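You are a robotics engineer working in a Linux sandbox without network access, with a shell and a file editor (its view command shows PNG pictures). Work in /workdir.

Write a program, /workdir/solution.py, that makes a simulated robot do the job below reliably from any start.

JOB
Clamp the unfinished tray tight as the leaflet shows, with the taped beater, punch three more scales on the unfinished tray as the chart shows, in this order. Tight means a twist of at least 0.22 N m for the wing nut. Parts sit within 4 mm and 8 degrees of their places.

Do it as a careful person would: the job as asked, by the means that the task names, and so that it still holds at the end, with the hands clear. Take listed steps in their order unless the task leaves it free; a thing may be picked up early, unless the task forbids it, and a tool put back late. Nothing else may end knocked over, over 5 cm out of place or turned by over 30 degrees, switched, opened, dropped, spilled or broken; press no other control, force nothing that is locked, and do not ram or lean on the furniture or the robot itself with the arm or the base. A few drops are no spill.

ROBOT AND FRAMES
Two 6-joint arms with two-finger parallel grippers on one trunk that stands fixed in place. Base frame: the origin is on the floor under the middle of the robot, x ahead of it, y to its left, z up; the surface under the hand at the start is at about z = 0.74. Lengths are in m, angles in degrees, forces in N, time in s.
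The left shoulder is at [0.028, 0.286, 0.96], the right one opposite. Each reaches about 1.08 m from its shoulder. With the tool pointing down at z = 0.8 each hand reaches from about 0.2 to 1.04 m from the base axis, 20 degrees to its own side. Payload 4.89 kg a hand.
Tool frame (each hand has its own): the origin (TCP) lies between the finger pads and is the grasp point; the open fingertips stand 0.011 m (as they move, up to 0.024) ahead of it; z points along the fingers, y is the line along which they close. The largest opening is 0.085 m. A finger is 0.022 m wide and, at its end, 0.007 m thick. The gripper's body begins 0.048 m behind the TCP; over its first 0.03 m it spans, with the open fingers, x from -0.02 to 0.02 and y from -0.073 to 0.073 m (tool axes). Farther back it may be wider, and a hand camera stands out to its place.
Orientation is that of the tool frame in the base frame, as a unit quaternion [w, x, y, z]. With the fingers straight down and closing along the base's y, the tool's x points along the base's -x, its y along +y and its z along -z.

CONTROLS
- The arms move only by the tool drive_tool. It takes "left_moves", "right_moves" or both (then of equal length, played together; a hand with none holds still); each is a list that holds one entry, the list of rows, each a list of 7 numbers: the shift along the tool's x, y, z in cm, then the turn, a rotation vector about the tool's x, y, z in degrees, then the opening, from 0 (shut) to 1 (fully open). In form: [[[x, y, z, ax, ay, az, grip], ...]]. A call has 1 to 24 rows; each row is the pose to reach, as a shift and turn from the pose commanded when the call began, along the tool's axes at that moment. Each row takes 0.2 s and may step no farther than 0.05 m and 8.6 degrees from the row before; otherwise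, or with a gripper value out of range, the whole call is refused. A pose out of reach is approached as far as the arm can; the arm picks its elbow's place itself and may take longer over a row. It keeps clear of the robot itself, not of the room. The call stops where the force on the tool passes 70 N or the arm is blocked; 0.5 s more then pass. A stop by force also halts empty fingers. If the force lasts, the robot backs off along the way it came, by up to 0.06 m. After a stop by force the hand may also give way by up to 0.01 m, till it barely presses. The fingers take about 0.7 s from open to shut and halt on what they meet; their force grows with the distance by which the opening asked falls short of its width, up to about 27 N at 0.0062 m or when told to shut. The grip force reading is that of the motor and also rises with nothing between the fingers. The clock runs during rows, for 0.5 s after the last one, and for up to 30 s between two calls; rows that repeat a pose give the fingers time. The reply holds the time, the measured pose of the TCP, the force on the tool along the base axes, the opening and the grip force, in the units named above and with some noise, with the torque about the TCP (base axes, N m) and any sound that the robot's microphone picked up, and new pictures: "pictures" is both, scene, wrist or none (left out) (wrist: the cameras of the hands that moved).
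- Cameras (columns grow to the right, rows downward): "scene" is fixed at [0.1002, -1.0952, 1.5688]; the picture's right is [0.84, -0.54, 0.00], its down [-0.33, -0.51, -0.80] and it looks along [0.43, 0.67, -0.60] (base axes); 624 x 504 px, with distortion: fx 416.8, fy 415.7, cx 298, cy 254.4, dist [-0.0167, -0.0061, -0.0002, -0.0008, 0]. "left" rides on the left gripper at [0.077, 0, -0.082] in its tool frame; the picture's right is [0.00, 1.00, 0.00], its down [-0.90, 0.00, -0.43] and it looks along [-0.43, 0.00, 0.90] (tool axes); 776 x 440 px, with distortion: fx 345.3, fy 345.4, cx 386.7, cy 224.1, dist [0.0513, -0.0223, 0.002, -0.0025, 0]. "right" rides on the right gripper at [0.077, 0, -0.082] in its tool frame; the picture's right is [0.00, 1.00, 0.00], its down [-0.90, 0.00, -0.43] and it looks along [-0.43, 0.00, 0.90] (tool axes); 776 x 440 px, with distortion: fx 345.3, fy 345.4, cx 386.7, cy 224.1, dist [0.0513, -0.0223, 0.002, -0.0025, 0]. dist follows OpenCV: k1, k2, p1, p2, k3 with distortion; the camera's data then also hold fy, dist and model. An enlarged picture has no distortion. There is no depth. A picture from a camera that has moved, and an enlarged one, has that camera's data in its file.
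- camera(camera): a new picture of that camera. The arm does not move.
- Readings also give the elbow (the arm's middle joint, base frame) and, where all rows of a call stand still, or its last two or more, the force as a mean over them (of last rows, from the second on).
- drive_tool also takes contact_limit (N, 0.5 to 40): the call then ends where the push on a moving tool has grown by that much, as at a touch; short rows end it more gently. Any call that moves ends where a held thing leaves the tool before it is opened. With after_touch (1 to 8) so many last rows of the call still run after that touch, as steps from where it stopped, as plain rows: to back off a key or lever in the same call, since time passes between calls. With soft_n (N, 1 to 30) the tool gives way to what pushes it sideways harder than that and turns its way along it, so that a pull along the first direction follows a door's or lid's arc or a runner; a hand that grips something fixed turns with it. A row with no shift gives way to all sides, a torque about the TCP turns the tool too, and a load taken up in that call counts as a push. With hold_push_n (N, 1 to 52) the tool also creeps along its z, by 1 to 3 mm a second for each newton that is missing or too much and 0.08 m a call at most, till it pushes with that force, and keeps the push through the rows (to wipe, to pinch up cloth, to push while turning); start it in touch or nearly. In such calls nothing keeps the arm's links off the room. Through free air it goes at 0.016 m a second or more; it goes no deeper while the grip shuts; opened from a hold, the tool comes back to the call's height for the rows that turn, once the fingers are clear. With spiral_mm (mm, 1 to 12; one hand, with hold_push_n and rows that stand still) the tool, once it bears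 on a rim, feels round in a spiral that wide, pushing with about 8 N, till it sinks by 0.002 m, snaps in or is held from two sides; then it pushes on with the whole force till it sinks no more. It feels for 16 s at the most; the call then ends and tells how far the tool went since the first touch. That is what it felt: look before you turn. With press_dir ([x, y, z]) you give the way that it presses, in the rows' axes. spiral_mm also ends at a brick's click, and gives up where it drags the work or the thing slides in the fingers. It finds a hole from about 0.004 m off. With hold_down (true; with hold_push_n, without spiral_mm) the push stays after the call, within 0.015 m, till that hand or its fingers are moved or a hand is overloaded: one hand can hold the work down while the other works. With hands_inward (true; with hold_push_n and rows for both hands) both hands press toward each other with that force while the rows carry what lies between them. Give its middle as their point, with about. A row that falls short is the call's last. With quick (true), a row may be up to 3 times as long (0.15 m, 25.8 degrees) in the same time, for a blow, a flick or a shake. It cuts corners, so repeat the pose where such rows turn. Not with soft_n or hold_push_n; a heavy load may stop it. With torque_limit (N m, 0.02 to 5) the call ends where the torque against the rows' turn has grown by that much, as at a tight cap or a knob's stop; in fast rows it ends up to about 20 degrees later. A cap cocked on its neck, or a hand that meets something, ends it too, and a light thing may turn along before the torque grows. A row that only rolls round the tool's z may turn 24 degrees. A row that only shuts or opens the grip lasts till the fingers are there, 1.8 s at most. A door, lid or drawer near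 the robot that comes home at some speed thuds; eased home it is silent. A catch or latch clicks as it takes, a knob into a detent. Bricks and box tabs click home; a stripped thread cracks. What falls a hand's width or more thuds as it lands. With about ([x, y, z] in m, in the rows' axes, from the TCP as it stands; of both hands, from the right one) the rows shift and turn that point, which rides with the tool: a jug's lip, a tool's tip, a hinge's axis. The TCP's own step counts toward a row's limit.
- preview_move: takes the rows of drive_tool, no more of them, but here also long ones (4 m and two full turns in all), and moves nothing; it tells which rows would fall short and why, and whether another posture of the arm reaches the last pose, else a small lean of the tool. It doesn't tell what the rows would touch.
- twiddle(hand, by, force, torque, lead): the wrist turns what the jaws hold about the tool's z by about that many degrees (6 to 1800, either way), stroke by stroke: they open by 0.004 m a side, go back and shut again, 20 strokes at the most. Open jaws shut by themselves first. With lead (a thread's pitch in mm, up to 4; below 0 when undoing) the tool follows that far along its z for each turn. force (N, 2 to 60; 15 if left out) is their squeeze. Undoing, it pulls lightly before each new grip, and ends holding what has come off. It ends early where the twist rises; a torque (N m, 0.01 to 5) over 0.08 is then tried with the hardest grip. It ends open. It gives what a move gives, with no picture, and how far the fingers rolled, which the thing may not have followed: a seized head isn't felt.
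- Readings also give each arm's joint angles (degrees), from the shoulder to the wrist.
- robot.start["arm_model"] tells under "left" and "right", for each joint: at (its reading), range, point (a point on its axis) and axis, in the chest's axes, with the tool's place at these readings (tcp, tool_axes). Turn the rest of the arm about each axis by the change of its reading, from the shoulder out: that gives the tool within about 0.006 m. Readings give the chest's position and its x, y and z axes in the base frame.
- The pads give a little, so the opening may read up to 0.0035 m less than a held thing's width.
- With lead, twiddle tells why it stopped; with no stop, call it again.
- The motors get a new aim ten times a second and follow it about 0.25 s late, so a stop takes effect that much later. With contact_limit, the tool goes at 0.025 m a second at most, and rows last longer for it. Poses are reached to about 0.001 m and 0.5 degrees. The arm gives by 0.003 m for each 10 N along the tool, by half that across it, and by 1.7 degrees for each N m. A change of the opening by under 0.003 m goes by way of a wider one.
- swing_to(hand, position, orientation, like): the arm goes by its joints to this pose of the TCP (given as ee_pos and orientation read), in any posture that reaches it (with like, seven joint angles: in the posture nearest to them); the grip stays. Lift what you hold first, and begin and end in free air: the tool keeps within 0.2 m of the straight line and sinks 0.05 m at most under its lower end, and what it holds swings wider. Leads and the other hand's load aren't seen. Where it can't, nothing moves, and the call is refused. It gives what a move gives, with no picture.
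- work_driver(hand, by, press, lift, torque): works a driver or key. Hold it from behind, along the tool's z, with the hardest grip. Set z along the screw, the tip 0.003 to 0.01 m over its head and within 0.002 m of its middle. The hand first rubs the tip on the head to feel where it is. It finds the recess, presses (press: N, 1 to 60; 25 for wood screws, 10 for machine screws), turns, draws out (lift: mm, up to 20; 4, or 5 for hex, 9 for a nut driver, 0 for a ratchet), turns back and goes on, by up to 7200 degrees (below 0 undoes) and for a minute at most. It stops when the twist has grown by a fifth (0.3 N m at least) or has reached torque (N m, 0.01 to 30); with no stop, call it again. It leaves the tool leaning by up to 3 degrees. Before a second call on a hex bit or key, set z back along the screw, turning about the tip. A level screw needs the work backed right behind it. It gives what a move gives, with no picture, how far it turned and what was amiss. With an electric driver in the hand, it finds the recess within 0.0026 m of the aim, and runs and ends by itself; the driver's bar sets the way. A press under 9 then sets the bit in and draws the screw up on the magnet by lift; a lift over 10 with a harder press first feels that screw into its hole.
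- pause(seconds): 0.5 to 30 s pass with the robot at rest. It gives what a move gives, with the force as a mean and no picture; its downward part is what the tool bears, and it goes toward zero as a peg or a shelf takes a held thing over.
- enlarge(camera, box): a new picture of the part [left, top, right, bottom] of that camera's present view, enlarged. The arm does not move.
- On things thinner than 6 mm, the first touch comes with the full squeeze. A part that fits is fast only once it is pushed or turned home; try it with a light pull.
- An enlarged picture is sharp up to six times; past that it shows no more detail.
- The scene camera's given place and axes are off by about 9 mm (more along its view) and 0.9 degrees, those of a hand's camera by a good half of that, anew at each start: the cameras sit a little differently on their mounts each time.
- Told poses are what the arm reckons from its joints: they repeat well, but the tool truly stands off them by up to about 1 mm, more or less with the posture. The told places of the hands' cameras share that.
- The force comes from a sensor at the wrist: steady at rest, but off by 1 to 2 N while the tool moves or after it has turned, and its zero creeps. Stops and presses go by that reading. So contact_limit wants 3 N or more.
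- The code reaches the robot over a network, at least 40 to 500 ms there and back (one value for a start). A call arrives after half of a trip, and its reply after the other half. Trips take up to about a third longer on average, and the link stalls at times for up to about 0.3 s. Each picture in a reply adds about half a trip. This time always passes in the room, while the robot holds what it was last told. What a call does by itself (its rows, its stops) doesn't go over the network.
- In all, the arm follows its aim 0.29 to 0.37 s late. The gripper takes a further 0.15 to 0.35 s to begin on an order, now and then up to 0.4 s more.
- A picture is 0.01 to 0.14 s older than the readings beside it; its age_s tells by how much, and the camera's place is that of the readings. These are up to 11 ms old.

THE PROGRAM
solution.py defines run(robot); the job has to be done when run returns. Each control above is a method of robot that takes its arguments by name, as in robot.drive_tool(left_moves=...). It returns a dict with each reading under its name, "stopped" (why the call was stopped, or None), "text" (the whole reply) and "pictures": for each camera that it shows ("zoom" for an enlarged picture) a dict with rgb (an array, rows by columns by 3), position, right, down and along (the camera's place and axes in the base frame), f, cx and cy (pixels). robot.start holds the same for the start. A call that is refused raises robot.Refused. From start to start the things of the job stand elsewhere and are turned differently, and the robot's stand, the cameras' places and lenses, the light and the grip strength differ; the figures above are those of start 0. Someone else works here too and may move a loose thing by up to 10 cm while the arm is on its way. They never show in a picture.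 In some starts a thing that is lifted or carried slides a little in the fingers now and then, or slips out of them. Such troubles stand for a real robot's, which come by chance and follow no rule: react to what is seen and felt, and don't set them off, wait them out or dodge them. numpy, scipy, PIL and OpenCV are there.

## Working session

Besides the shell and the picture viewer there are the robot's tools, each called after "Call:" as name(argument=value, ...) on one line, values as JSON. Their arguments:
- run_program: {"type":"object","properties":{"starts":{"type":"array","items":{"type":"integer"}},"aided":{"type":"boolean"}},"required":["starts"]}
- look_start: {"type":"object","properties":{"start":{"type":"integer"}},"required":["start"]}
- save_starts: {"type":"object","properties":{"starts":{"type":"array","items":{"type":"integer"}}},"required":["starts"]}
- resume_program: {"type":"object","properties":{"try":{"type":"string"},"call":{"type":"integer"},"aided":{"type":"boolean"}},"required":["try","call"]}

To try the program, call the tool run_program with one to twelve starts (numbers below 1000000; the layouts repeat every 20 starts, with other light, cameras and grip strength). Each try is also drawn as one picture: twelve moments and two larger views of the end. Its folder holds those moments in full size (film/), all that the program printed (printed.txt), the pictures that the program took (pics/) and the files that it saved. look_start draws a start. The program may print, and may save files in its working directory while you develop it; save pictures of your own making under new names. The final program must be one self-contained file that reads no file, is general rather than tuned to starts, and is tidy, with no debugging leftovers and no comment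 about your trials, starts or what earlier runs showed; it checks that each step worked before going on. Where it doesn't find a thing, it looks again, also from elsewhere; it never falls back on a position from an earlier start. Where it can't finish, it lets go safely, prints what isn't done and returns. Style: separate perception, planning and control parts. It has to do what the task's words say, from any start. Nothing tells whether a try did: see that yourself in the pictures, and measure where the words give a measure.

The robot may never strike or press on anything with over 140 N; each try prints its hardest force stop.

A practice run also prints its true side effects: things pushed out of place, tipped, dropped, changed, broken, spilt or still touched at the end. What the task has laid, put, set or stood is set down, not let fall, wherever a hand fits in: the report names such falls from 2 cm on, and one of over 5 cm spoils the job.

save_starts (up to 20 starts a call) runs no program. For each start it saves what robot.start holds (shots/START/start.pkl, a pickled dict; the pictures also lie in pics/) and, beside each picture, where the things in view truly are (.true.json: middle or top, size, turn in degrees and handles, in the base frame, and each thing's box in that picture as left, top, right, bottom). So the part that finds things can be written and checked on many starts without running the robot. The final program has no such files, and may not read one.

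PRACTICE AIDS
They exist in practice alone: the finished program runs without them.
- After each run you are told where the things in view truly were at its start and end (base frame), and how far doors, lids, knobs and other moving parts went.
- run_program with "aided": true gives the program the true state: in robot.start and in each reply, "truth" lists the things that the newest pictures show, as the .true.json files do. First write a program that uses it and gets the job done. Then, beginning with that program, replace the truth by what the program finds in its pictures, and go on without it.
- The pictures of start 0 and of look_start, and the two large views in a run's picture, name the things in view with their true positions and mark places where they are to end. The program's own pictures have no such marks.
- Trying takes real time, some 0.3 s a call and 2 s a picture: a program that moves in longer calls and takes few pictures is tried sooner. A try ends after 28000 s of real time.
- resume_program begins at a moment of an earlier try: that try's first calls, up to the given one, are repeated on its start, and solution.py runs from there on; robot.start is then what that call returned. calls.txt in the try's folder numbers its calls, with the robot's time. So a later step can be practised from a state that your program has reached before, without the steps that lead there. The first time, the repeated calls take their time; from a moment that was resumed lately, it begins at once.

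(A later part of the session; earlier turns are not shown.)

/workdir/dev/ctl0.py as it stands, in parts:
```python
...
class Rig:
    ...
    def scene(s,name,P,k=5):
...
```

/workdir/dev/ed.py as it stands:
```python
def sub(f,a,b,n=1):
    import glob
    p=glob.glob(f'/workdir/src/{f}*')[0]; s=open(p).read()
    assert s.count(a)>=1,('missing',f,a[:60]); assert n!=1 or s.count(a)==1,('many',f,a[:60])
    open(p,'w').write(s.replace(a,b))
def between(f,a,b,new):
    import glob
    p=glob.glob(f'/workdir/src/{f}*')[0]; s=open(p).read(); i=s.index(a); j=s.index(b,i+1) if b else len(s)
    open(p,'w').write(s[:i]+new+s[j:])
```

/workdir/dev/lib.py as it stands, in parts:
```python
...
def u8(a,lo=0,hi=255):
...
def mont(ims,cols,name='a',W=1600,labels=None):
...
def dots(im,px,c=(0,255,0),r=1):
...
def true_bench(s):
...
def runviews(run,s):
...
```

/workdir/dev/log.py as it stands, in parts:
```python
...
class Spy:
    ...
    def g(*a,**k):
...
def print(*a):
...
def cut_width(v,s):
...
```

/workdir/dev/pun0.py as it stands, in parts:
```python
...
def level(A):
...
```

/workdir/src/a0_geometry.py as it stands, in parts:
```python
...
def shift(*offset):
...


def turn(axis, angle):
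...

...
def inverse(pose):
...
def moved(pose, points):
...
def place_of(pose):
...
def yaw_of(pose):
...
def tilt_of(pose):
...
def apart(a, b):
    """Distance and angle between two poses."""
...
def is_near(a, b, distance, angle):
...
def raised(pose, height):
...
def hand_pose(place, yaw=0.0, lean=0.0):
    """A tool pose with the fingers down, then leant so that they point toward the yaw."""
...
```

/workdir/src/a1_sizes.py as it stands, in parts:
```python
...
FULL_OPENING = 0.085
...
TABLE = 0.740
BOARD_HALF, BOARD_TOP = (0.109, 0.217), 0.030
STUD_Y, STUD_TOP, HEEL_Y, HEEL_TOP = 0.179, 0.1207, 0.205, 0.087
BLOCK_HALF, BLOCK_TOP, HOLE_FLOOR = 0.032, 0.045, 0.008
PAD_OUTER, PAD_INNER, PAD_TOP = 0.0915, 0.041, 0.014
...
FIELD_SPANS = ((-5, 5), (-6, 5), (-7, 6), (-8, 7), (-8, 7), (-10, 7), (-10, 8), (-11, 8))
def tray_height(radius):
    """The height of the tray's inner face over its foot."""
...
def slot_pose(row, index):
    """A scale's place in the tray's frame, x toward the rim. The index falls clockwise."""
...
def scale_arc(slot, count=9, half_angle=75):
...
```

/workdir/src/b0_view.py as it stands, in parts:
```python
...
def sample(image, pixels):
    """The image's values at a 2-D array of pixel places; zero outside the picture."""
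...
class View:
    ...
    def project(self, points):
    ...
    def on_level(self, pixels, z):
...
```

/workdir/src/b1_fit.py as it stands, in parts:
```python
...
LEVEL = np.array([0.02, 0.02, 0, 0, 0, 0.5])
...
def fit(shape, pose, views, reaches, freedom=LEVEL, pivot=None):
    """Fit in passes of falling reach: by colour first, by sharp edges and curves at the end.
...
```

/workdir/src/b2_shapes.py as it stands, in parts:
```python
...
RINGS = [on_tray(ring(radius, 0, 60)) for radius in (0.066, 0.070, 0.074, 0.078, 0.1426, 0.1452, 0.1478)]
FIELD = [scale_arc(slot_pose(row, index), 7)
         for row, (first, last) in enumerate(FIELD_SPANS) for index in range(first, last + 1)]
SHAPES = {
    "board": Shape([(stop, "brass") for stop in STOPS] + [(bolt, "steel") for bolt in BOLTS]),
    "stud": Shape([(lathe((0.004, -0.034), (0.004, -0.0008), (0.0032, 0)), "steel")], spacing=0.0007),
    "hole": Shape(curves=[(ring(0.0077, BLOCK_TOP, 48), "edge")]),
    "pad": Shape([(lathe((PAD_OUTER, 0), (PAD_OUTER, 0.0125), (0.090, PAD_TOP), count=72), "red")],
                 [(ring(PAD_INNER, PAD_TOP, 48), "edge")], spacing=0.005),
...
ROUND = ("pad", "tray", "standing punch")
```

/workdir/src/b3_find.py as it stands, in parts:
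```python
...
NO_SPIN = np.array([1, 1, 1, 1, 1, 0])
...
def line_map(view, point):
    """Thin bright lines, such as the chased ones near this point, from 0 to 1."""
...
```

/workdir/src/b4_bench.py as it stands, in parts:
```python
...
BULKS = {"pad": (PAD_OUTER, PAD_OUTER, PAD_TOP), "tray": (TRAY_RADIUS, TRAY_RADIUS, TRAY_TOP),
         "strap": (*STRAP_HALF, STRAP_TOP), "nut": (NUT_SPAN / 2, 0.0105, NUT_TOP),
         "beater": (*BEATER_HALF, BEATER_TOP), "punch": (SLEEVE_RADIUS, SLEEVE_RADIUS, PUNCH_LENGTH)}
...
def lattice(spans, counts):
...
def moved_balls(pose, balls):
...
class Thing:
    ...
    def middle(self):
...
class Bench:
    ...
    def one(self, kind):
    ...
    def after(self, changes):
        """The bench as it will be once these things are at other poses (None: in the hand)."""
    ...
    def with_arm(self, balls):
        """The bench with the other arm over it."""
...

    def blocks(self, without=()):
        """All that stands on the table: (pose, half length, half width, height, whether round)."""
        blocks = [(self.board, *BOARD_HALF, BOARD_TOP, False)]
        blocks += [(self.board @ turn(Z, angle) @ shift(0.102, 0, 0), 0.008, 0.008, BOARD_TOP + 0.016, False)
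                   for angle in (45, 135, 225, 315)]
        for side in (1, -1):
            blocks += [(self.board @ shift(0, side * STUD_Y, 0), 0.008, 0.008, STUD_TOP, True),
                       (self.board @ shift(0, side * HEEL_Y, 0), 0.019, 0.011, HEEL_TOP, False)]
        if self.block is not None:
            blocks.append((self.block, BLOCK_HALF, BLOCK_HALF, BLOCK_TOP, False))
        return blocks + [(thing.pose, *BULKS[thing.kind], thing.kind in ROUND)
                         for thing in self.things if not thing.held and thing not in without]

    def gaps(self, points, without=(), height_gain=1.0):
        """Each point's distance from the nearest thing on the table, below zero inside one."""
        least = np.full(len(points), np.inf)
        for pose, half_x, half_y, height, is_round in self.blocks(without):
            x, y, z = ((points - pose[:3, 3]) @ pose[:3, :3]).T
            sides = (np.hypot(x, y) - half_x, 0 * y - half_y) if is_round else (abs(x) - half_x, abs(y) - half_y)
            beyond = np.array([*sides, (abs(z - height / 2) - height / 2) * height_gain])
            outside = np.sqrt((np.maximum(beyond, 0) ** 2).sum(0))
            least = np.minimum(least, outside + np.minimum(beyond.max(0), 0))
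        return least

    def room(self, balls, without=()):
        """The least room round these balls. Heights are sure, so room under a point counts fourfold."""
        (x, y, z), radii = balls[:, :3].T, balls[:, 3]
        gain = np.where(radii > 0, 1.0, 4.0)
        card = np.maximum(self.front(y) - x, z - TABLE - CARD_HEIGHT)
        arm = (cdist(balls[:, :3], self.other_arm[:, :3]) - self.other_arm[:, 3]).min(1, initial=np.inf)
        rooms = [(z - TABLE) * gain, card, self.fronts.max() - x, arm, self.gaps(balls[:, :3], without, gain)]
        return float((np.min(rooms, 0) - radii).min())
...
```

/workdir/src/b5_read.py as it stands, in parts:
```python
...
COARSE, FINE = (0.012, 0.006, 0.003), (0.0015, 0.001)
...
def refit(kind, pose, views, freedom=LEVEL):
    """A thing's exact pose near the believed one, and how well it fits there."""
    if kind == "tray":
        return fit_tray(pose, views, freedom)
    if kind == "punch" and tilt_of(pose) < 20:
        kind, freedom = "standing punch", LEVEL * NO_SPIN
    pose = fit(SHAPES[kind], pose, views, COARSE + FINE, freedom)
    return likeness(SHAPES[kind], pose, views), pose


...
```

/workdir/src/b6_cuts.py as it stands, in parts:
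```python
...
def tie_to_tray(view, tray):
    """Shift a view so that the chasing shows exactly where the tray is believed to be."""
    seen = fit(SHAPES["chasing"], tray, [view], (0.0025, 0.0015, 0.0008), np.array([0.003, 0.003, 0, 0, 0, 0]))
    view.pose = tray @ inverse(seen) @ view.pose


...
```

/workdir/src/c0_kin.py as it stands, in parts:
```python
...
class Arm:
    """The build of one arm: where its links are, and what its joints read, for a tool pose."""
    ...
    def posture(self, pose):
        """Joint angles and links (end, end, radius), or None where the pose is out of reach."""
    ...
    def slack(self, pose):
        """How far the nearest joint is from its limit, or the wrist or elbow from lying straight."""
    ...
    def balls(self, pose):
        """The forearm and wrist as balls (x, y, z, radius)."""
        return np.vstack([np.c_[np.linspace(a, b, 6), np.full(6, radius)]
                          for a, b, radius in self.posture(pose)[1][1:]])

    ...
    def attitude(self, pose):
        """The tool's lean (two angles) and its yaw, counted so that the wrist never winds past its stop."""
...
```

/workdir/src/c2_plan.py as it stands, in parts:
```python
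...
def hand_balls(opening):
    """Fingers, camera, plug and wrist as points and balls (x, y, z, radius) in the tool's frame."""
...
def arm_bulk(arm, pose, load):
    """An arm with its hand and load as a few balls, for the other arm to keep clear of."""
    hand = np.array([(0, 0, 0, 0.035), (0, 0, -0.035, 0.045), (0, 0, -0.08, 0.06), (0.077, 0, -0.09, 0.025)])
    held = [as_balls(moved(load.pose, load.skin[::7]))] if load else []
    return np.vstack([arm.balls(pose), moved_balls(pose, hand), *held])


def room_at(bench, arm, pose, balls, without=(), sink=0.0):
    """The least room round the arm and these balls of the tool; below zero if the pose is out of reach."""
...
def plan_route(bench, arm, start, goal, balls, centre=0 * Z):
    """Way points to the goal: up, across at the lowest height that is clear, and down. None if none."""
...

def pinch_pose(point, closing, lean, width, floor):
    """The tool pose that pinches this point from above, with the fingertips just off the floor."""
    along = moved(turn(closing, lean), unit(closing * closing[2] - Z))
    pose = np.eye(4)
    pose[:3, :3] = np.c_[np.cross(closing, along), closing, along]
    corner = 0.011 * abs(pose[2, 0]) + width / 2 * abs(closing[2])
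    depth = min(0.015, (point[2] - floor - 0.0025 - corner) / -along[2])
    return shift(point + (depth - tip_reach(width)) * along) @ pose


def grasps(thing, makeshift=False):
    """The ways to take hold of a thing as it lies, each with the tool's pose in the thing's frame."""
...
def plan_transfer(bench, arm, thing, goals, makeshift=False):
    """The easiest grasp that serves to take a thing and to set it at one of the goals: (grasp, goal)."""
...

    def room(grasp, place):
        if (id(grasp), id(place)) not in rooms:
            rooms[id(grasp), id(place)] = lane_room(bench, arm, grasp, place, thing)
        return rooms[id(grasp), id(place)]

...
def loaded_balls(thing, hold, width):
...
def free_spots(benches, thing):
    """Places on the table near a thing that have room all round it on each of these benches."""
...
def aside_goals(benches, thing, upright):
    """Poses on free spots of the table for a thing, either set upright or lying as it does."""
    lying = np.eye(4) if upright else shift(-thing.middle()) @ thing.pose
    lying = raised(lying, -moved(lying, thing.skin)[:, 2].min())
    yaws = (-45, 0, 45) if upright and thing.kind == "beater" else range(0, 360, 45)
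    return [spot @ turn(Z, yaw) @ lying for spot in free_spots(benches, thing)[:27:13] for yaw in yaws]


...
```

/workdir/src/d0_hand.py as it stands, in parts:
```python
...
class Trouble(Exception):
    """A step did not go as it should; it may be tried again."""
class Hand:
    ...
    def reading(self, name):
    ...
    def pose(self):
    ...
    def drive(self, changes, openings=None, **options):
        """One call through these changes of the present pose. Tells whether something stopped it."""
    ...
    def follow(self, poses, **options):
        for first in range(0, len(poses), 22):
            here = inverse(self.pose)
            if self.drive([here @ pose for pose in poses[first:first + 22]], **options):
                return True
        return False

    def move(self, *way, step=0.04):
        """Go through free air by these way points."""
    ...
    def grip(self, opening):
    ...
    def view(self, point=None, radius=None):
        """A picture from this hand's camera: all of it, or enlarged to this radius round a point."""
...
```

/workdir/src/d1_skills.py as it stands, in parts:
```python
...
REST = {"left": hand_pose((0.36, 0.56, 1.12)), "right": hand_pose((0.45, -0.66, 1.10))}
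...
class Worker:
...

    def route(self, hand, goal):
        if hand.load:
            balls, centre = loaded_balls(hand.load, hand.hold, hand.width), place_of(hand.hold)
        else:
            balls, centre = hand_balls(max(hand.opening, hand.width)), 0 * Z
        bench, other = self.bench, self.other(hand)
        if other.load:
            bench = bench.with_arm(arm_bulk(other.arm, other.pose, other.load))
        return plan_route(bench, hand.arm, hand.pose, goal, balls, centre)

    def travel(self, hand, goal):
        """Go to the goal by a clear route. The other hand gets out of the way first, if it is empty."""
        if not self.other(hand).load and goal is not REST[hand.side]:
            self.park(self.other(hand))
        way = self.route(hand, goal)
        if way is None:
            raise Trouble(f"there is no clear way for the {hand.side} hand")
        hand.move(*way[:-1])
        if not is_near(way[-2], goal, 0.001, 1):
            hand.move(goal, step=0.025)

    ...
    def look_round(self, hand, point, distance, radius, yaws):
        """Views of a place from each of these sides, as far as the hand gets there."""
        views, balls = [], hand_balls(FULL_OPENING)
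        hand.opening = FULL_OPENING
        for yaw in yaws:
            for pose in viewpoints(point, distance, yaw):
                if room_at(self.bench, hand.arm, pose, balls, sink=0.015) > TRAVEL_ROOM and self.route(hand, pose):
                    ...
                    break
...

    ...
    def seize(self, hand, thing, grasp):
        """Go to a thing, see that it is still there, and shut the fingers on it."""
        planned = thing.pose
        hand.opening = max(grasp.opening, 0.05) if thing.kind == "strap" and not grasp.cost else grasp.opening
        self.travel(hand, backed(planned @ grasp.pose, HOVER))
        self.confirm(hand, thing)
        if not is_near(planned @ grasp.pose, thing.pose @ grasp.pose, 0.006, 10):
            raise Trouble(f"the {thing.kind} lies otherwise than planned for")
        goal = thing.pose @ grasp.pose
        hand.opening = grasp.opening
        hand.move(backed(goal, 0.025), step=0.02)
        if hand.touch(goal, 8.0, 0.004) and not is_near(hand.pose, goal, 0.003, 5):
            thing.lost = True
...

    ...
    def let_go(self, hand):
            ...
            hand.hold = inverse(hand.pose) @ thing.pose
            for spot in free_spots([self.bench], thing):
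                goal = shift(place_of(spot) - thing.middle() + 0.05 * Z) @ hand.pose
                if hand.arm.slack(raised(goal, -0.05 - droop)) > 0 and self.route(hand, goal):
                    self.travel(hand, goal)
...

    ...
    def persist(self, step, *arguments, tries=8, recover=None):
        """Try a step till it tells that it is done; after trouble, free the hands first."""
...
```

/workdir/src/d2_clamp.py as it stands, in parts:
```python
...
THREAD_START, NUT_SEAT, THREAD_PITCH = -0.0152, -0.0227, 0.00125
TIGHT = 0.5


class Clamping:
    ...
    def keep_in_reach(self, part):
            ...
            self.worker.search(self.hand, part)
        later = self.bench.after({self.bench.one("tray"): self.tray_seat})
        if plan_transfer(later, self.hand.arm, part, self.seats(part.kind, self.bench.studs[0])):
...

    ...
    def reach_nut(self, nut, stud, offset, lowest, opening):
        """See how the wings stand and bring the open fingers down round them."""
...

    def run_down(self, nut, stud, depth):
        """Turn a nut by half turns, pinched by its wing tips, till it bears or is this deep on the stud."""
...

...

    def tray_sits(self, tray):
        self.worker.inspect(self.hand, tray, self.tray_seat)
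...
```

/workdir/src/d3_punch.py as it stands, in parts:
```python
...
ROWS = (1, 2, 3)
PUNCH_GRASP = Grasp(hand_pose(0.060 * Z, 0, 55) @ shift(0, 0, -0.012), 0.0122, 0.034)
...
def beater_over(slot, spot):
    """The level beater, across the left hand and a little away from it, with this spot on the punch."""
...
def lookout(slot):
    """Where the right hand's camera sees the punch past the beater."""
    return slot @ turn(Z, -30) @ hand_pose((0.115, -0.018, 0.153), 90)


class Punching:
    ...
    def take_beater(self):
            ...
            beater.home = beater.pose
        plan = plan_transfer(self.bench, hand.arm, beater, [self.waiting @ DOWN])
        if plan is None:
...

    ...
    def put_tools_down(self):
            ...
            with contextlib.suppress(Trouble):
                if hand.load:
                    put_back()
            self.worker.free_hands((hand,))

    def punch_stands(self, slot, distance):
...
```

```bash
cd /workdir/dev; export OMP_NUM_THREADS=1; cat > t12.py <<'E'
from lib import *
for s in range(20):
    b,st=true_bench(s)
    if b is None: print(s,None); continue
    B=place_of(b.board)
    print(s,B[:2].round(3),*[f"{t.kind[:3]}({(t.pose[0,3]-B[0])*100:.0f},{(t.pose[1,3]-B[1])*100:.0f}{',%d'%yaw_of(t.pose) if t.kind in('beater','tray') else ''})" for t in sorted(b.things,key=lambda t:t.kind) if t.kind!='punch'])
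E
python t12.py; cat t8.py
```

```text
0 [ 0.455 -0.13 ] bea(8,26,-3) nut(-17,13) nut(-17,-27) pad(23,-8) str(-14,2) str(-3,-33) tra(25,-47,170)
1 [ 0.455 -0.23 ] bea(14,27,-16) nut(-12,28) nut(-18,-17) pad(23,-12) str(-15,12) str(-16,-3) tra(17,-45,-95)
2 [ 0.505 -0.08 ] bea(4,26,167) nut(-18,28) nut(0,-26) pad(23,-7) str(-13,4) str(-17,-16) tra(5,-46,91)
3 [ 0.555 -0.18 ] bea(11,27,-4) nut(-16,9) nut(-14,-24) pad(23,-13) str(-6,-30) str(-16,-10) tra(19,-49,164)
4 [ 0.455 -0.18 ] bea(4,28,5) nut(-19,25) nut(-2,-28) pad(23,-10) str(-16,10) str(-15,0) tra(19,-55,-83)
5 [ 0.505 -0.18 ] bea(7,30,2) nut(-17,19) nut(-11,-29) pad(22,-0) str(-15,7) str(-16,-17) tra(24,-50,-122)
6 [ 0.405 -0.08 ] bea(-1,31,-1) nut(-16,22) nut(-4,-28) pad(21,-6) str(-14,13) str(-15,-7) tra(20,-47,-1)
7 [ 0.455 -0.08 ] bea(7,26,-14) nut(-16,20) nut(-8,-30) pad(22,-1) str(-16,10) str(-17,-7) tra(17,-49,-153)
8 [ 0.455 -0.13 ] bea(7,28,-8) nut(-16,18) nut(-0,-27) pad(24,-2) str(-15,8) str(-11,-27) tra(27,-48,-92)
9 [ 0.555 -0.13 ] bea(9,27,168) nut(-16,-1) nut(-18,-20) pad(22,-4) str(-4,-28) str(-13,-26) tra(24,-43,-144)
10 [ 0.455 -0.23 ] bea(2,28,-5) nut(-15,10) nut(-8,-30) pad(23,-11) str(-17,1) str(-17,-6) tra(30,-46,-165)
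11 [ 0.455 -0.23 ] bea(6,28,5) nut(-17,24) nut(-2,-30) pad(21,-13) str(-13,-28) str(-15,-3) tra(12,-57,-59)
12 [ 0.555 -0.08 ] bea(11,29,1) nut(-15,10) nut(-16,-22) pad(24,-1) str(-15,-13) str(-15,-3) tra(31,-48,-145)
13 [ 0.455 -0.13 ] bea(-3,32,178) nut(-16,25) nut(-3,-31) pad(24,-12) str(-17,11) str(-15,-24) tra(30,-45,-81)
14 [ 0.455 -0.18 ] bea(6,28,-7) nut(-15,-4) nut(-17,-14) pad(23,-9) str(-16,13) str(-15,-23) tra(22,-48,170)
15 [ 0.505 -0.13 ] bea(3,28,4) nut(-16,-9) nut(-16,-17) pad(22,-5) str(-15,14) str(-14,-29) tra(10,-52,80)
16 [ 0.455 -0.13 ] bea(-1,30,-3) nut(-17,12) nut(4,-27) pad(24,2) str(-15,4) str(-3,-28) tra(32,-47,119)
17 [ 0.455 -0.13 ] bea(-2,28,-166) nut(-17,18) nut(-10,-25) pad(20,-4) str(-17,9) str(-15,-2) tra(21,-47,179)
18 [ 0.505 -0.08 ] bea(8,28,-2) nut(-16,-6) nut(-17,-12) pad(22,1) str(-17,16) str(-13,-29) tra(13,-42,79)
19 [ 0.455 -0.08 ] bea(7,27,1) nut(-17,22) nut(-15,-31) pad(23,-3) str(-16,-3) str(-16,-21) tra(21,-47,-57)
from lib import *
from multiprocessing import Pool
def job(s):
    b,st=true_bench(s)
    A=Arm('right',st); o=f'{s} '
    def do(t,goals,tag=''):
        nonlocal o
        t0=time.process_time(); r=plan_transfer(b,A,t,goals,bool(tag)); dt=time.process_time()-t0
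        if r is None: o+=f'| {tag}{t.kind} NONE {dt:.0f}s '; return False
        g,goal=r; T=t.pose@g.pose; rm=min(lane_room(b,A,g,p,t) for p in(t.pose,goal))
        o+=f'| {tag}{t.kind} '+(f'az{bearing(place_of(T)-place_of(t.pose)):.0f}>{bearing(place_of(goal@g.pose)-place_of(goal)):.0f}' if t.kind=='tray' else f'l{180-tilt_of(T):.0f}'+(f' c{g.cost}' if g.cost else ''))+(f' r{rm*1000:.0f}' if rm<.006 else '')+(f' {dt:.0f}s ' if dt>2 else ' '); t.pose=goal; return True
    do(b.one('pad'),any_yaw(b.board@shift(0,0,BOARD_TOP)))
    G=b.board@shift(0,0,.044)@turn(Z,-90); tray=b.one('tray')
    def seats(t,i):
        S=b.studs[i]
        return [raised(S,HEEL_TOP-STUD_TOP)@turn(Z,a) for a in(90,-90)] if t.kind=='strap' else any_yaw(raised(S,-.0152))
    for t in b.all('strap')+b.all('nut'):
        f=b.after({tray:G}); r=plan_transfer(f,A,t,seats(t,0)+seats(t,1))
        if r is None: do(t,aside_goals([b,f],t,True),'*')
    do(tray,[G]); tray.pose=G
    for k in('strap','nut'):
        for i,t in enumerate(sorted(b.all(k),key=lambda t:-t.pose[1,3])): do(t,seats(t,i))
    t=b.one('beater'); W=[REST['right']@DOWN]
    if not plan_transfer(b,A,t,W):
        do(t,aside_goals([b],t,True),'*')
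    do(t,W)
    return o
if __name__=='__main__':
    with Pool(2) as P:
        for o in P.imap(job,[int(a) for a in sys.argv[1:]] or range(20)): print(o,flush=True)
```

```bash
cd /workdir; grep -v "touch" runs/043_start6/log.txt | cut -c1-210 | head -30; head -c 1500 runs/043_start6/printed.txt; sed -n '58,66p' runs/043_start6/calls.txt | cut -c1-300
```

```text
  48.8 survey None punch(589.5,80.7,748.0 y-0.0 t0.0) tray(606.0,-552.8,740.0 y-0.8 t0.0) pad(610.7,-134.6,740.0 y-0.7 t0.0) beater(392.4,229.1,740.0 y-0.9 t0.0) strap(267.2,54.9,740.0 y89.2 t0.0) strap(257.1,-
  99.6 studs None (405.0,99.1,860.7 y-0.0 t0.0) (404.8,-258.4,860.7 y-0.0 t0.0) (404.9,-79.6,740.0 y-0.0 t0.0)
 108.2  confirm 36 pad 0.85 (611.1,-135.1,740.0 y1.1 t0.0) err[ 0.1 -0.1  0. ] yaw170.1 tilt 0.0/0 
 115.4 take 39 pad (612.5,-200.4,763.2 y-178.7 t179.6) w 0.052 cost 0 
 120.6  load 42 pad slid [-0.6 -0.4  0. ] 0.0 err[ 0.5 -0.  -0.6] yaw170.1 tilt 0.2/0
 122.8    call 44 ['contact_limit'] stopped in row 13 (right hand): the force on the tool changed by as much as was asked; the commanded pose now  
 129.7  confirm 47 pad 0.88 (406.0,-79.5,770.0 y0.0 t0.0) err[-0.  -0.5  0. ] yaw171.0 tilt 0.0/0 
 129.7 put 47 (404.9,-79.6,770.0 y-0.0 t0.0) 
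 139.4  confirm 50 tray 1.18 (606.0,-552.8,740.0 y-0.8 t0.0) err[0.  0.2 0. ] yaw0.2 tilt 0.0/0 
 145.8 take 53 tray (497.6,-641.3,768.9 y129.3 t122.9) w 0.0057 cost 0 
 164.7 put 58 (404.9,-79.6,784.0 y-90.0 t0.0) !the right hand fell short of its goal
 164.7 Trying again: the right hand fell short of its goal.
 169.3 take 62 beater (315.0,27.1,1067.3 y40.1 t122.6) w 0.0647 cost 0 !a move was refused: row 1 steps farther than a row can; nothing moved
 169.3 == checkpoint tools62 62
 169.3 Trying again: a move was refused: row 1 steps farther than a row can; nothing moved.
 169.3 put 62 (392.4,229.1,740.0 y-0.9 t0.0) !there is no clear way for the right hand
 172.0 take 64 beater (314.8,27.2,1067.8 y40.1 t122.6) w 0.0647 cost 0 !there is no clear way for the right hand
 172.0 == checkpoint tools64 64
 172.0 Trying again: there is no clear way for the right hand.
 172.0 put 64 (392.4,229.1,740.0 y-0.9 t0.0) !there is no clear way for the right hand
 179.7 take 67 beater (315.2,27.0,1014.3 y40.1 t122.6) w 0.0647 cost 0 !there is no clear way for the right hand
 179.7 == checkpoint tools67 67
 179.7 Trying again: there is no clear way for the right hand.
 179.7 put 67 (392.4,229.1,740.0 y-0.9 t0.0) !there is no clear way for the right hand
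 183.0 take 69 beater (315.0,26.9,1012.3 y39.9 t122.5) w 0.0647 cost 0 !there is no clear way for the right hand
 183.0 == checkpoint tools69 69
 183.0 Trying again: there is no clear way for the right hand.
 183.0 ABORT
 183.0 end calls 69 cpu 40
punch
165 the right hand fell short of its goal.
169 a move was refused: row 1 steps farther than a row can; nothing moved.
172 there is no clear way for the right hand.
180 there is no clear way for the right hand.
183 there is no clear way for the right hand.
 183.0 ABORT
 183.0 end calls 69 cpu 40
58 164.7 s drive_tool
59 166.1 s drive_tool
60 169.3 s drive_tool
61 172.0 s drive_tool
62 178.3 s drive_tool
63 179.7 s drive_tool
64 183.0 s drive_tool
```

```bash
cd /workdir; awk '$1>140 && $1<170' runs/043_start6/log.txt | cut -c1-210; sed -n '52,60p' runs/043_start6/calls.txt
```

```text
 144.3   touch False left [-0.2 -0.4 -0.1] F [ 0.  -0.3 -0.2]
 145.8 take 53 tray (497.6,-641.3,768.9 y129.3 t122.9) w 0.0057 cost 0 
 164.7 put 58 (404.9,-79.6,784.0 y-90.0 t0.0) !the right hand fell short of its goal
 164.7 Trying again: the right hand fell short of its goal.
 166.1   touch !a move was refused: row 1 steps farther than a row can; nothing moved left [  0.   -0.1 175.1] F [ 0.1  0.1 -3.9]
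 169.3 take 62 beater (315.0,27.1,1067.3 y40.1 t122.6) w 0.0647 cost 0 !a move was refused: row 1 steps farther than a row can; nothing moved
 169.3 == checkpoint tools62 62
 169.3 Trying again: a move was refused: row 1 steps farther than a row can; nothing moved.
 169.3 put 62 (392.4,229.1,740.0 y-0.9 t0.0) !there is no clear way for the right hand
52 144.3 s drive_tool
53 145.8 s drive_tool
54 152.8 s drive_tool
55 158.1 s drive_tool
56 161.5 s drive_tool
57 163.6 s drive_tool
58 164.7 s drive_tool
59 166.1 s drive_tool
60 169.3 s drive_tool
```

View /workdir/runs/043_start6/film.png

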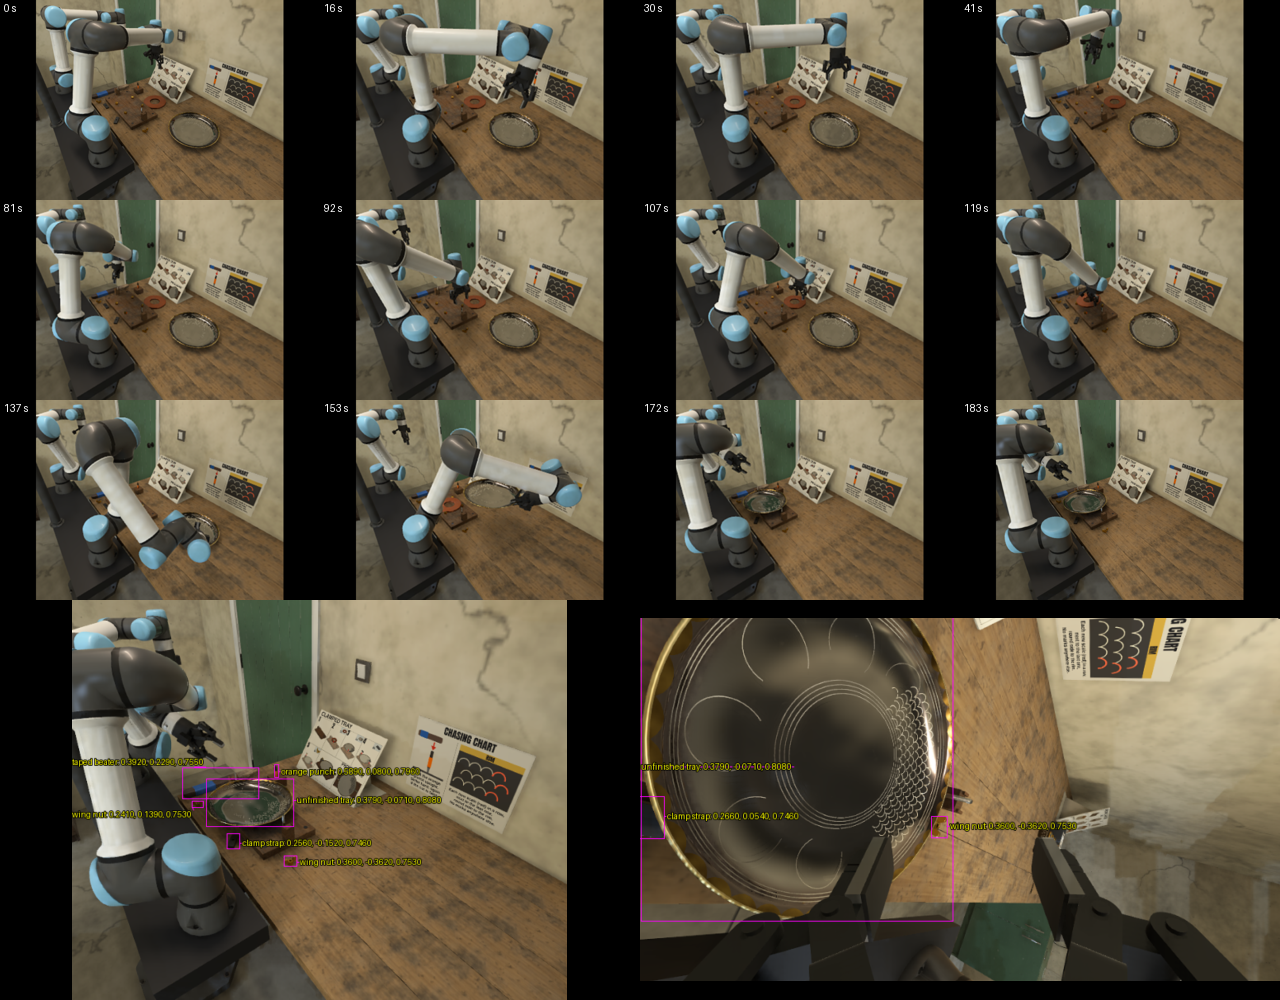

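```bash
cd /workdir; for s in 7 8 9 14 17; do echo "== $s"; grep -E " load .* beater|take .* beater| cut |strike.*!" runs/043_start$s/log.txt | cut -c1-130 | head -22; done
```

```text
== 7
 188.7 take 71 beater (508.9,189.4,770.8 y168.3 t162.7) w 0.0488 cost 7 
 201.3  load 75 beater slid [ 0.6 -0.4 -0.6] 0.2 err[-0.6  1.   0. ] yaw0.0 tilt 0.2/0
 220.1 take 86 beater (506.6,-756.9,763.5 y135.3 t179.8) w 0.0468 cost 0 
 264.4  cut 107 0.00
 264.4  cut 107 0.78
 296.4  load 133 beater slid [-0.4  0.1  1.6] 0.9 err[ 0.3 -0.1 -1.1] yaw-0.4 tilt 1.2/1
 409.6  load 183 beater slid [-2.  -0.4  1.2] 1.6 err[-0.3 -0.  -0.6] yaw-0.4 tilt 1.5/1
== 8
 259.6 take 100 beater (507.0,151.7,765.8 y172.0 t170.0) w 0.0469 cost 0 
 313.5  cut 123 0.00
 313.5  cut 123 0.00
 340.9  load 144 beater slid [ 1.  -0.3  3.9] 2.3 err[ 0.2 -0.6 -3.2] yaw0.2 tilt 7.8/9
 356.0  load 151 beater slid [-0.7  0.1  3.7] 3.4 err[ 0.1 -1.2 -2.7] yaw0.5 tilt 4.2/5
 379.5  load 163 beater slid [-1.5 -0.  -1.6] 3.9 err[ 0.2 -1.6 -2.9] yaw-0.3 tilt 7.7/9
 396.6  cut 170 0.00
 396.6  cut 170 0.83
 411.4  load 181 beater slid [ 0.5  0.1 13. ] 8.4 err[ 0.7 -1.1 -3. ] yaw-0.4 tilt 0.7/1
 426.9  load 188 beater slid [-0.8  0.1 -1.3] 3.3 err[ 1.  -0.5 -3.8] yaw0.4 tilt 2.8/4
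 443.3 strike 194 !the beater slipped out of the fingers
== 9
== 14
== 17grep: runs/043_start9/log.txt: No such file or directory
grep: runs/043_start14/log.txt: No such file or directory
grep: runs/043_start17/log.txt: No such file or directory
```

```bash
cd /workdir/dev; cat > e.py <<'E'
from ed import *
# --- bench: dish and annulus
between('b4','    def blocks(','    def room(','''    def blocks(self, without=()):
        """All that stands on the table: (pose, half length, half width, height, form)."""
        blocks = [(self.board, *BOARD_HALF, BOARD_TOP, "box")]
        blocks += [(self.board @ turn(Z, angle) @ shift(0.102, 0, 0), 0.008, 0.008, BOARD_TOP + 0.016, "box")
                   for angle in (45, 135, 225, 315)]
        for side in (1, -1):
            blocks += [(self.board @ shift(0, side * STUD_Y, 0), 0.008, 0.008, STUD_TOP, "post"),
                       (self.board @ shift(0, side * HEEL_Y, 0), 0.019, 0.011, HEEL_TOP, "box")]
        if self.block is not None:
            blocks.append((self.block, BLOCK_HALF, BLOCK_HALF, BLOCK_TOP, "box"))
        return blocks + [(thing.pose, *BULKS[thing.kind], thing.kind)
                         for thing in self.things if not thing.held and thing not in without]

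    def gaps(self, points, without=(), height_gain=1.0):
        """Each point's distance from the nearest thing on the table, below zero inside one."""
        least = np.full(len(points), np.inf)
        for pose, half_x, half_y, top, form in self.blocks(without):
            x, y, z = ((points - pose[:3, 3]) @ pose[:3, :3]).T
            sides, bottom = (abs(x) - half_x, abs(y) - half_y), 0.0
            if form in ("post", "pad", "tray"):
                radius = np.hypot(x, y)
                sides = radius - half_x, (PAD_INNER if form == "pad" else -1.0) - radius
                if form == "tray":
                    top = tray_height(radius + 0.006)
                    bottom = tray_height(radius) - tray_height(0)
            beyond = np.array([*sides, np.maximum(z - top, bottom - z) * height_gain])
            outside = np.sqrt((np.maximum(beyond, 0) ** 2).sum(0))
            least = np.minimum(least, outside + np.minimum(beyond.max(0), 0))
        return least

''')
sub('c0','''        """The forearm and wrist as balls (x, y, z, radius)."""
        return np.vstack([np.c_[np.linspace(a, b, 6), np.full(6, radius)]
                          for a, b, radius in self.posture(pose)[1][1:]])''','''        """The arm's links as balls (x, y, z, radius)."""
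        ends = np.array([[(*a, radius), (*b, radius)] for a, b, radius in self.posture(pose)[1]])
        return np.linspace(ends[:, 0], ends[:, 1], 6).reshape(-1, 4)''')
sub('c2','''    return np.vstack([arm.balls(pose), moved_balls(pose, hand), *held])''','''    return np.vstack([arm.balls(pose), (*arm.base, 0.08), moved_balls(pose, hand), *held])''')
# --- hand: falling short ends a path
sub('d0','''            here = inverse(self.pose)
            if self.drive([here @ pose for pose in poses[first:first + 22]], **options):
                return True
''','''            if first and not is_near(self.pose, poses[first - 1], 0.012, 4):
                raise Trouble(f"the {self.side} hand fell short on its way")
            here = inverse(self.pose)
            if self.drive([here @ pose for pose in poses[first:first + 22]], **options):
                return True
''')
between('d1','    def route(','    def travel(','''    def scene(self, hand, parking=False):
        """The bench with the other arm, which is out of the way unless it is loaded or this one parks."""
        other = self.other(hand)
        pose = other.pose if other.load or parking else REST[other.side]
        return self.bench.with_arm(arm_bulk(other.arm, pose, other.load))

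    def route(self, hand, goal):
        if hand.load:
            balls, centre = loaded_balls(hand.load, hand.hold, hand.width), place_of(hand.hold)
        else:
            balls, centre = hand_balls(max(hand.opening, hand.width)), 0 * Z
        return plan_route(self.scene(hand, goal is REST[hand.side]), hand.arm, hand.pose, goal, balls, centre)

''')
sub('d1','plan = plan_transfer(self.bench, hand.arm','plan = plan_transfer(self.scene(hand), hand.arm')
sub('d2','later = self.bench.after(','later = self.worker.scene(self.hand).after(')
sub('d1','''        planned = thing.pose
        hand.opening = max''','''        if hand.load:
            raise Trouble(f"the {hand.side} hand is not empty")
        planned = thing.pose
        hand.opening = max''')
sub('d1','''        if not is_near(planned @ grasp.pose, thing.pose @ grasp.pose, 0.006, 10):
            raise Trouble(f"the {thing.kind} lies otherwise than planned for")
        goal = thing.pose @ grasp.pose
''','''        goal = thing.pose @ grasp.pose
        if not is_near(planned @ grasp.pose, goal, 0.014 if thing.kind == "beater" else 0.006, 10):
            raise Trouble(f"the {thing.kind} lies otherwise than planned for")
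''')
sub('d1','''        views, balls = [], hand_balls(FULL_OPENING)
''','''        if hand.load:
            raise Trouble(f"the {hand.side} hand is not empty")
        views, balls = [], hand_balls(FULL_OPENING)
''')
sub('d1','''            for spot in free_spots([self.bench], thing):
                goal = shift(place_of(spot) - thing.middle() + 0.05 * Z) @ hand.pose
''','''            for spot, yaw in itertools.product(free_spots([self.bench], thing)[::7], (0, -50, 50, -100, 100)):
                goal = spot @ turn(Z, yaw) @ shift(0.05 * Z - thing.middle()) @ hand.pose
''')
sub('b5','''    if kind == "punch" and tilt_of(pose) < 20:
        kind, freedom = "standing punch", LEVEL * NO_SPIN
    pose = fit(SHAPES[kind], pose, views, COARSE + FINE, freedom)''','''    if kind == "punch" and tilt_of(pose) < 20:
        kind, freedom = "standing punch", LEVEL
    pose = fit(SHAPES[kind], pose, views, COARSE + FINE, freedom * NO_SPIN if kind in ROUND else freedom)''')
# --- nuts
between('d2','    def run_down(','    def tray_sits(','''    def run_down(self, nut, stud):
        """Turn a nut by half turns, pinched by its wing tips, till it all but bears on its strap."""
        hand = self.hand
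        stroke = self.reach_nut(nut, stud, 90, -90, 0.058)
        back = [shift(0, 0, THREAD_PITCH * angle / 360) @ turn(Z, -angle) for angle in np.linspace(0, 180, 9)]
        hand.grip(0)
        while hand.width > 0.04:
            left = (nut.pose[2, 3] - stud[2, 3] - NUT_SEAT) / THREAD_PITCH * 360
            before, stroke = hand.pose, np.clip(left, 1, stroke)
            stiff = hand.drive(rolls(stroke, 23), torque_limit=0.45)
            turned = apart(before, hand.pose)[1]
            nut.pose = screwed(nut.pose, turned)
            if stiff or left - turned < 10:
                break
            stroke = 180
            hand.drive(back + back[-1:] * 2, [0.058] * 10 + [0])
        hand.grip(0.058)
        hand.move(raised(hand.pose, 0.04))
        return nut.pose[2, 3] - stud[2, 3] < NUT_SEAT + THREAD_PITCH / 2

    def tighten(self, nut, stud, most):
        """Turn a nut by this angle at most, the fingers a fork behind its wings. Gives the twist felt."""
        hand = self.hand
        most = min(self.reach_nut(nut, stud, 0, -20, 0.028) + 125, FORK_PLAY + most)
        first = hand.arm.attitude(hand.pose)[2]
        hand.drive(rolls(30, 15) + [turn(Z, 30)] * 2)
        idle = hand.reading("ft_torque")[2]
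        hand.drive(rolls(most - 30, max(2.2, (most - 30) / 23)), torque_limit=0.2)
        for _ in range(30):
            hand.drive([turn(Z, 2)] * 3)
            twist, turned = hand.reading("ft_torque")[2] - idle, first - hand.arm.attitude(hand.pose)[2]
            if twist >= TIGHT or turned > most:
                break
        nut.pose = screwed(nut.pose, max(turned - FORK_PLAY, 0))
        hand.drive(rolls(-30, 15))
        hand.move(raised(hand.pose, 0.04))
        return twist

    def tighten_nuts(self):
        """Bring both nuts down, then tighten them in turns, a little at a time, so that the tray stays level."""
        for nut in self.nuts:
            self.worker.persist(self.run_down, *nut, tries=4)
        twists = [TIGHT / 2] * 2
        for nut in self.nuts[::-1] * 8:
            twists.append(self.tighten(*nut, 100 if max(twists[-2:]) < 0.08 else 35))
            if min(twists[-3:]) >= TIGHT:
                return self.worker.persist(self.tray_sits, self.bench.one("tray"), tries=2)
        raise Trouble("the wing nuts do not come tight")

''')
sub('d2','''TIGHT = 0.5
''','''FORK_PLAY = 44
TIGHT = 0.42


def rolls(angle, step):
    return [turn(Z, part) for part in np.linspace(0, angle, int(np.ceil(abs(angle) / step)) + 1)[1:]]


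def screwed(nut, angle):
    """A nut's pose after it has been turned clockwise by this angle."""
    return raised(nut, -THREAD_PITCH * angle / 360) @ turn(Z, -angle)
''')
E
python e.py; export OMP_NUM_THREADS=1; sed -i "s/A=Arm('right',st); o=/A=Arm('right',st); b=b.with_arm(arm_bulk(Arm('left',st),REST['left'],None)); o=/" t8.py; time python t8.py | cut -c1-200
```

```text
0 | pad l0 3s | *strap l0 c7 2s | tray az-140>-40 r4 | strap l0 | strap l0 | nut l0 c2 | nut l20 | *beater l17 c5 r5 2s | beater l0 
1 | pad l0 3s | *strap l0 3s | *strap l10 2s | *nut l10 c5 | tray az-115>-110 r4 | strap l0 | strap l0 | nut l0 | nut l0 | beater l0 
2 | pad l0 3s | *strap l0 c5 r5 | *nut l0 c5 4s | tray az-59>120 r4 | strap l0 | strap l0 | nut l10 | nut l10 | *beater l24 c5 2s | beater l0 
3 | pad l0 3s | *strap l0 3s | *nut l0 7s | tray az-176>-70 r4 | strap l0 | strap l0 | nut l0 | nut l0 | beater l0 c2 
4 | pad l0 2s | *strap l10 5s | *strap l0 c5 3s | tray az77>70 r4 | strap l0 | strap l0 | nut l0 | nut l10 r5 | *beater l0 c5 4s | beater l0 
5 | pad l0 | *strap l0 3s | tray az88>120 r4 | strap l0 | strap l0 c2 | nut l0 c2 | nut l0 | beater l0 
6 | pad l0 2s | *strap l0 c7 2s | *strap l0 c2 r4 | tray NONE 4s | strap l0 | strap l0 | nut l0 | nut l0 | beater l0 
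7 | pad l0 3s | *strap l0 6s | *strap l0 5s | tray az-133>-70 r4 | strap l0 | strap l0 | nut l0 | nut l0 | *beater l14 c7 r4 | beater l0 
8 | pad l0 2s | *strap l0 c2 3s | tray az108>110 r4 | strap l0 | strap l10 | nut l0 | nut l0 | beater l10 
9 | pad l0 2s | *nut l0 6s | tray az-114>-60 r4 | strap l0 c2 | strap l10 | nut l0 | nut l0 | *beater l14 c5 3s | beater l0 
10 | pad l0 2s | *strap l0 4s | *strap l10 2s | *nut l0 5s | tray az-125>-50 r4 | strap l0 | strap l0 | nut l0 | nut l0 | *beater l14 c5 2s | beater l0 
11 | pad l0 2s | *strap l10 c5 | tray az151>120 r4 | strap l0 | strap l10 | nut l0 | nut l0 | beater l0 c2 
12 | pad l0 2s | *strap l0 3s | *strap l0 c5 4s | *nut l0 5s | tray az-115>-60 r4 | strap l0 | strap l0 | nut l0 | nut l0 r6 | beater l0 
13 | pad l0 2s | *strap l0 4s | tray az169>160 r4 | strap l0 | strap l10 | nut l0 c2 r4 | nut l0 | beater l0 
14 | pad l0 | *nut l0 c5 3s | *nut l10 c5 | tray az-140>-40 r4 | strap l20 | strap l20 c2 | nut l0 | nut l0 | beater l10 c2 
15 | pad l0 2s | tray az130>-40 r4 | strap l20 c2 | strap l0 | nut l10 | nut l0 | *beater l10 c5 3s | beater l0 
16 | pad l0 2s | *strap l10 c5 2s | tray az160>-50 r4 | strap l0 | strap l20 | nut l0 | nut l10 c2 | beater l0 
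17 | pad l0 3s | *strap l0 4s | *strap l10 2s | *nut l0 c5 | tray az-131>-40 r4 | strap l0 | strap l0 | nut l0 | nut l0 | beater l10 r5 
18 | pad l0 2s | *nut l0 c2 r6 6s | *nut l0 5s | tray az-81>110 r4 2s | strap l0 | strap l0 | nut l0 | nut l0 | beater l0 
19 | pad l0 | *strap l0 3s | tray az-147>180 r4 | strap l0 | strap l10 c2 | nut l0 | nut l20 | beater l0 c2 
real	2m15.143s
user	4m25.229s
sys	0m0.283s
```

```bash
cd /workdir/dev; cat > e.py <<'E'
from ed import *
sub('c2','''    yaws = (-45, 0, 45) if upright and thing.kind == "beater" else range(0, 360, 45)
''','''    yaws = HANDY_YAWS[thing.kind] if upright and thing.kind in HANDY_YAWS else range(0, 360, 45)
''')
sub('c2','''

def pinch_pose(''','''HANDY_YAWS = {"beater": (-45, 0, 45), "tray": (-135, -90)}


def pinch_pose(''')
sub('d3','''    """Where the right hand's camera sees the punch past the beater."""
    return slot @ turn(Z, -30) @ hand_pose((0.115, -0.018, 0.153), 90)''','''    """Where the right hand's camera sees the punch past the beater, between the left hand's fingers."""
    return slot @ hand_pose((0.115, 0.06, 0.153), 90)''')
sub('d3','plan_transfer(self.bench, hand.arm, beater','plan_transfer(self.worker.scene(hand), hand.arm, beater')
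sub('b6','''    seen = fit(SHAPES["chasing"], tray, [view], (0.0025, 0.0015, 0.0008), np.array([0.003, 0.003, 0, 0, 0, 0]))
''','''    offsets = lattice(((-0.005, 0.005), (-0.005, 0.005), (0, 0)), (21, 21, 1))
    pixels = view.project(moved(tray, np.vstack(FIELD + RINGS)) + offsets[:, None])
    lines = line_map(view, view.on_level([np.array(view.rgb.shape[1::-1]) / 2], tray[2, 3] + tray_height(0))[0])
    hits = sample(lines, pixels).sum(1) / (sample(view.clear, pixels).sum(1) + 30)
    rough = shift(offsets[hits.argmax()]) @ tray
    seen = fit(SHAPES["chasing"], rough, [view], (0.0012, 0.0008), np.array([0.003, 0.003, 0, 0, 0, 0]))
''')
E
python e.py; cat > t10.py <<'E'
from lib import *
for s in [0,1,2,3,6,9,12]:
    b,st=true_bench(s); R,L=Arm('right',st),Arm('left',st)
    tray=b.one('tray'); tray.pose=b.board@shift(0,0,.044)@turn(Z,-90); be=b.one('beater'); pu=b.one('punch'); b.things=[tray,be,pu]; be.held=pu.held=True
    be.pose=shift(0,0,TABLE); hb=inverse([g for g in grasps(be) if tilt_of(g.pose)>179][0].pose); hp=inverse(PUNCH_GRASP.pose); W=b.board@hand_pose((0.03, -0.45, 0.10), -20); o=[]
    for row in ROWS:
        sl=tray.pose@slot_pose(row,FIELD_SPANS[row][0]-1); pu.pose=raised(sl,.03); Lp=pu.pose@inverse(hp)
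        sc=b.with_arm(arm_bulk(L,Lp,pu)); balls=loaded_balls(be,hb,.047)
        w=plan_route(sc,R,W,lookout(sl),balls,place_of(hb)); be.pose=lookout(sl)@hb
        w2=plan_route(b.with_arm(arm_bulk(R,lookout(sl),be)),L,Lp,shift(.005,0,0)@Lp,loaded_balls(pu,hp,.012),place_of(hp))
        c=beater_over(sl,.08)@inverse(hb); sw=[raised(c,h)@turn(Y,-150*h) for h in(.212,.065,0)]; pr=beater_over(sl,-.12)@inverse(hb)
        ar=lambda T:int(1000*(cdist(R.balls(T)[:,:3],sc.other_arm[:,:3])-sc.other_arm[:,3]-R.balls(T)[:,3:]).min())
        o.append(f"| {room_at(sc,R,lookout(sl),balls)*1000:.0f} {w and round(w[1][2,3],2)} {w2 and round(w2[1][2,3],2)} {[ar(T) for T in sw+[pr,raised(pr,.12)]]} {min(R.slack(T) for T in sw+[pr,lookout(sl)]):.0f}")
    print(s,*o)
E
python t10.py; cat > t13.py <<'E'
from lib import *
for s,ns in((8,(123,170)),(7,(107,))):
    V=runviews(43,s)
    for n in ns:
        v=V[n]; T=[p for k,p in v.things if k=='tray'][0]; p0=v.pose.copy(); tie_to_tray(v,T); print(s,n,(v.pose-p0)[:3,3]*1000,[round(cut_width(v,T@slot_pose(1,i))*1000,2) for i in(-7,-6,-5)])
E
python t13.py
```

```text
0 | 71 0.95 0.89 [143, 138, 77, 77, 175] 24 | 71 0.95 0.89 [111, 115, 77, 77, 175] 20 | 71 0.95 0.89 [123, 122, 77, 77, 175] 20
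1 | 71 0.95 0.89 [203, 138, 77, 77, 175] 16 | 40 0.95 0.89 [173, 135, 77, 77, 175] 16 | 40 0.95 0.89 [184, 138, 77, 77, 175] 15
2 | 71 0.95 0.89 [114, 119, 77, 77, 175] 32 | 71 0.95 0.89 [82, 99, 77, 77, 175] 28 | 71 0.95 0.89 [93, 105, 77, 77, 175] 28
3 | 71 0.95 0.89 [180, 136, 77, 77, 175] 30 | 71 0.95 0.89 [151, 112, 77, 77, 175] 30 | 71 0.95 0.89 [161, 119, 77, 77, 175] 29
6 | 71 0.95 0.89 [117, 133, 77, 77, 175] 21 | 71 0.95 0.89 [84, 111, 77, 77, 175] 18 | 70 0.95 0.89 [96, 118, 77, 77, 175] 18
9 | 71 0.95 0.89 [149, 125, 77, 77, 175] 34 | 71 0.95 0.89 [119, 103, 77, 77, 175] 32 | 71 0.95 0.89 [129, 110, 77, 77, 175] 32
12 | 71 0.95 0.89 [118, 114, 77, 77, 175] 38 | 71 0.95 0.89 [88, 95, 77, 77, 175] 34 | 71 0.95 0.89 [98, 100, 77, 77, 175] 34
8 123 [0.5401 0.8185 0.    ] [0.0, 0.0, 0.68]
8 170 [0.9094 1.3729 0.    ] [0.0, 0.85, 0.83]
7 107 [1.2356 0.4444 0.    ] [0.0, 0.78, 0.78]
```

```bash
cd /workdir/dev; cat > t13.py <<'E'
from lib import *
I=[]
for s,ns in((8,(123,170)),(7,(107,))):
    V=runviews(43,s)
    for n in ns:
        v=V[n]; T=[p for k,p in v.things if k=='tray'][0]; p0=v.pose.copy(); tie_to_tray(v,T); im=u8(v.rgb)
        for i in(-7,-6,-5): dots(im,v.project(moved(T,scale_arc(slot_pose(1,i),7))),r=2)
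        I.append(im)
mont(I,3)
E
python t13.py
```

```text
(no output)
```

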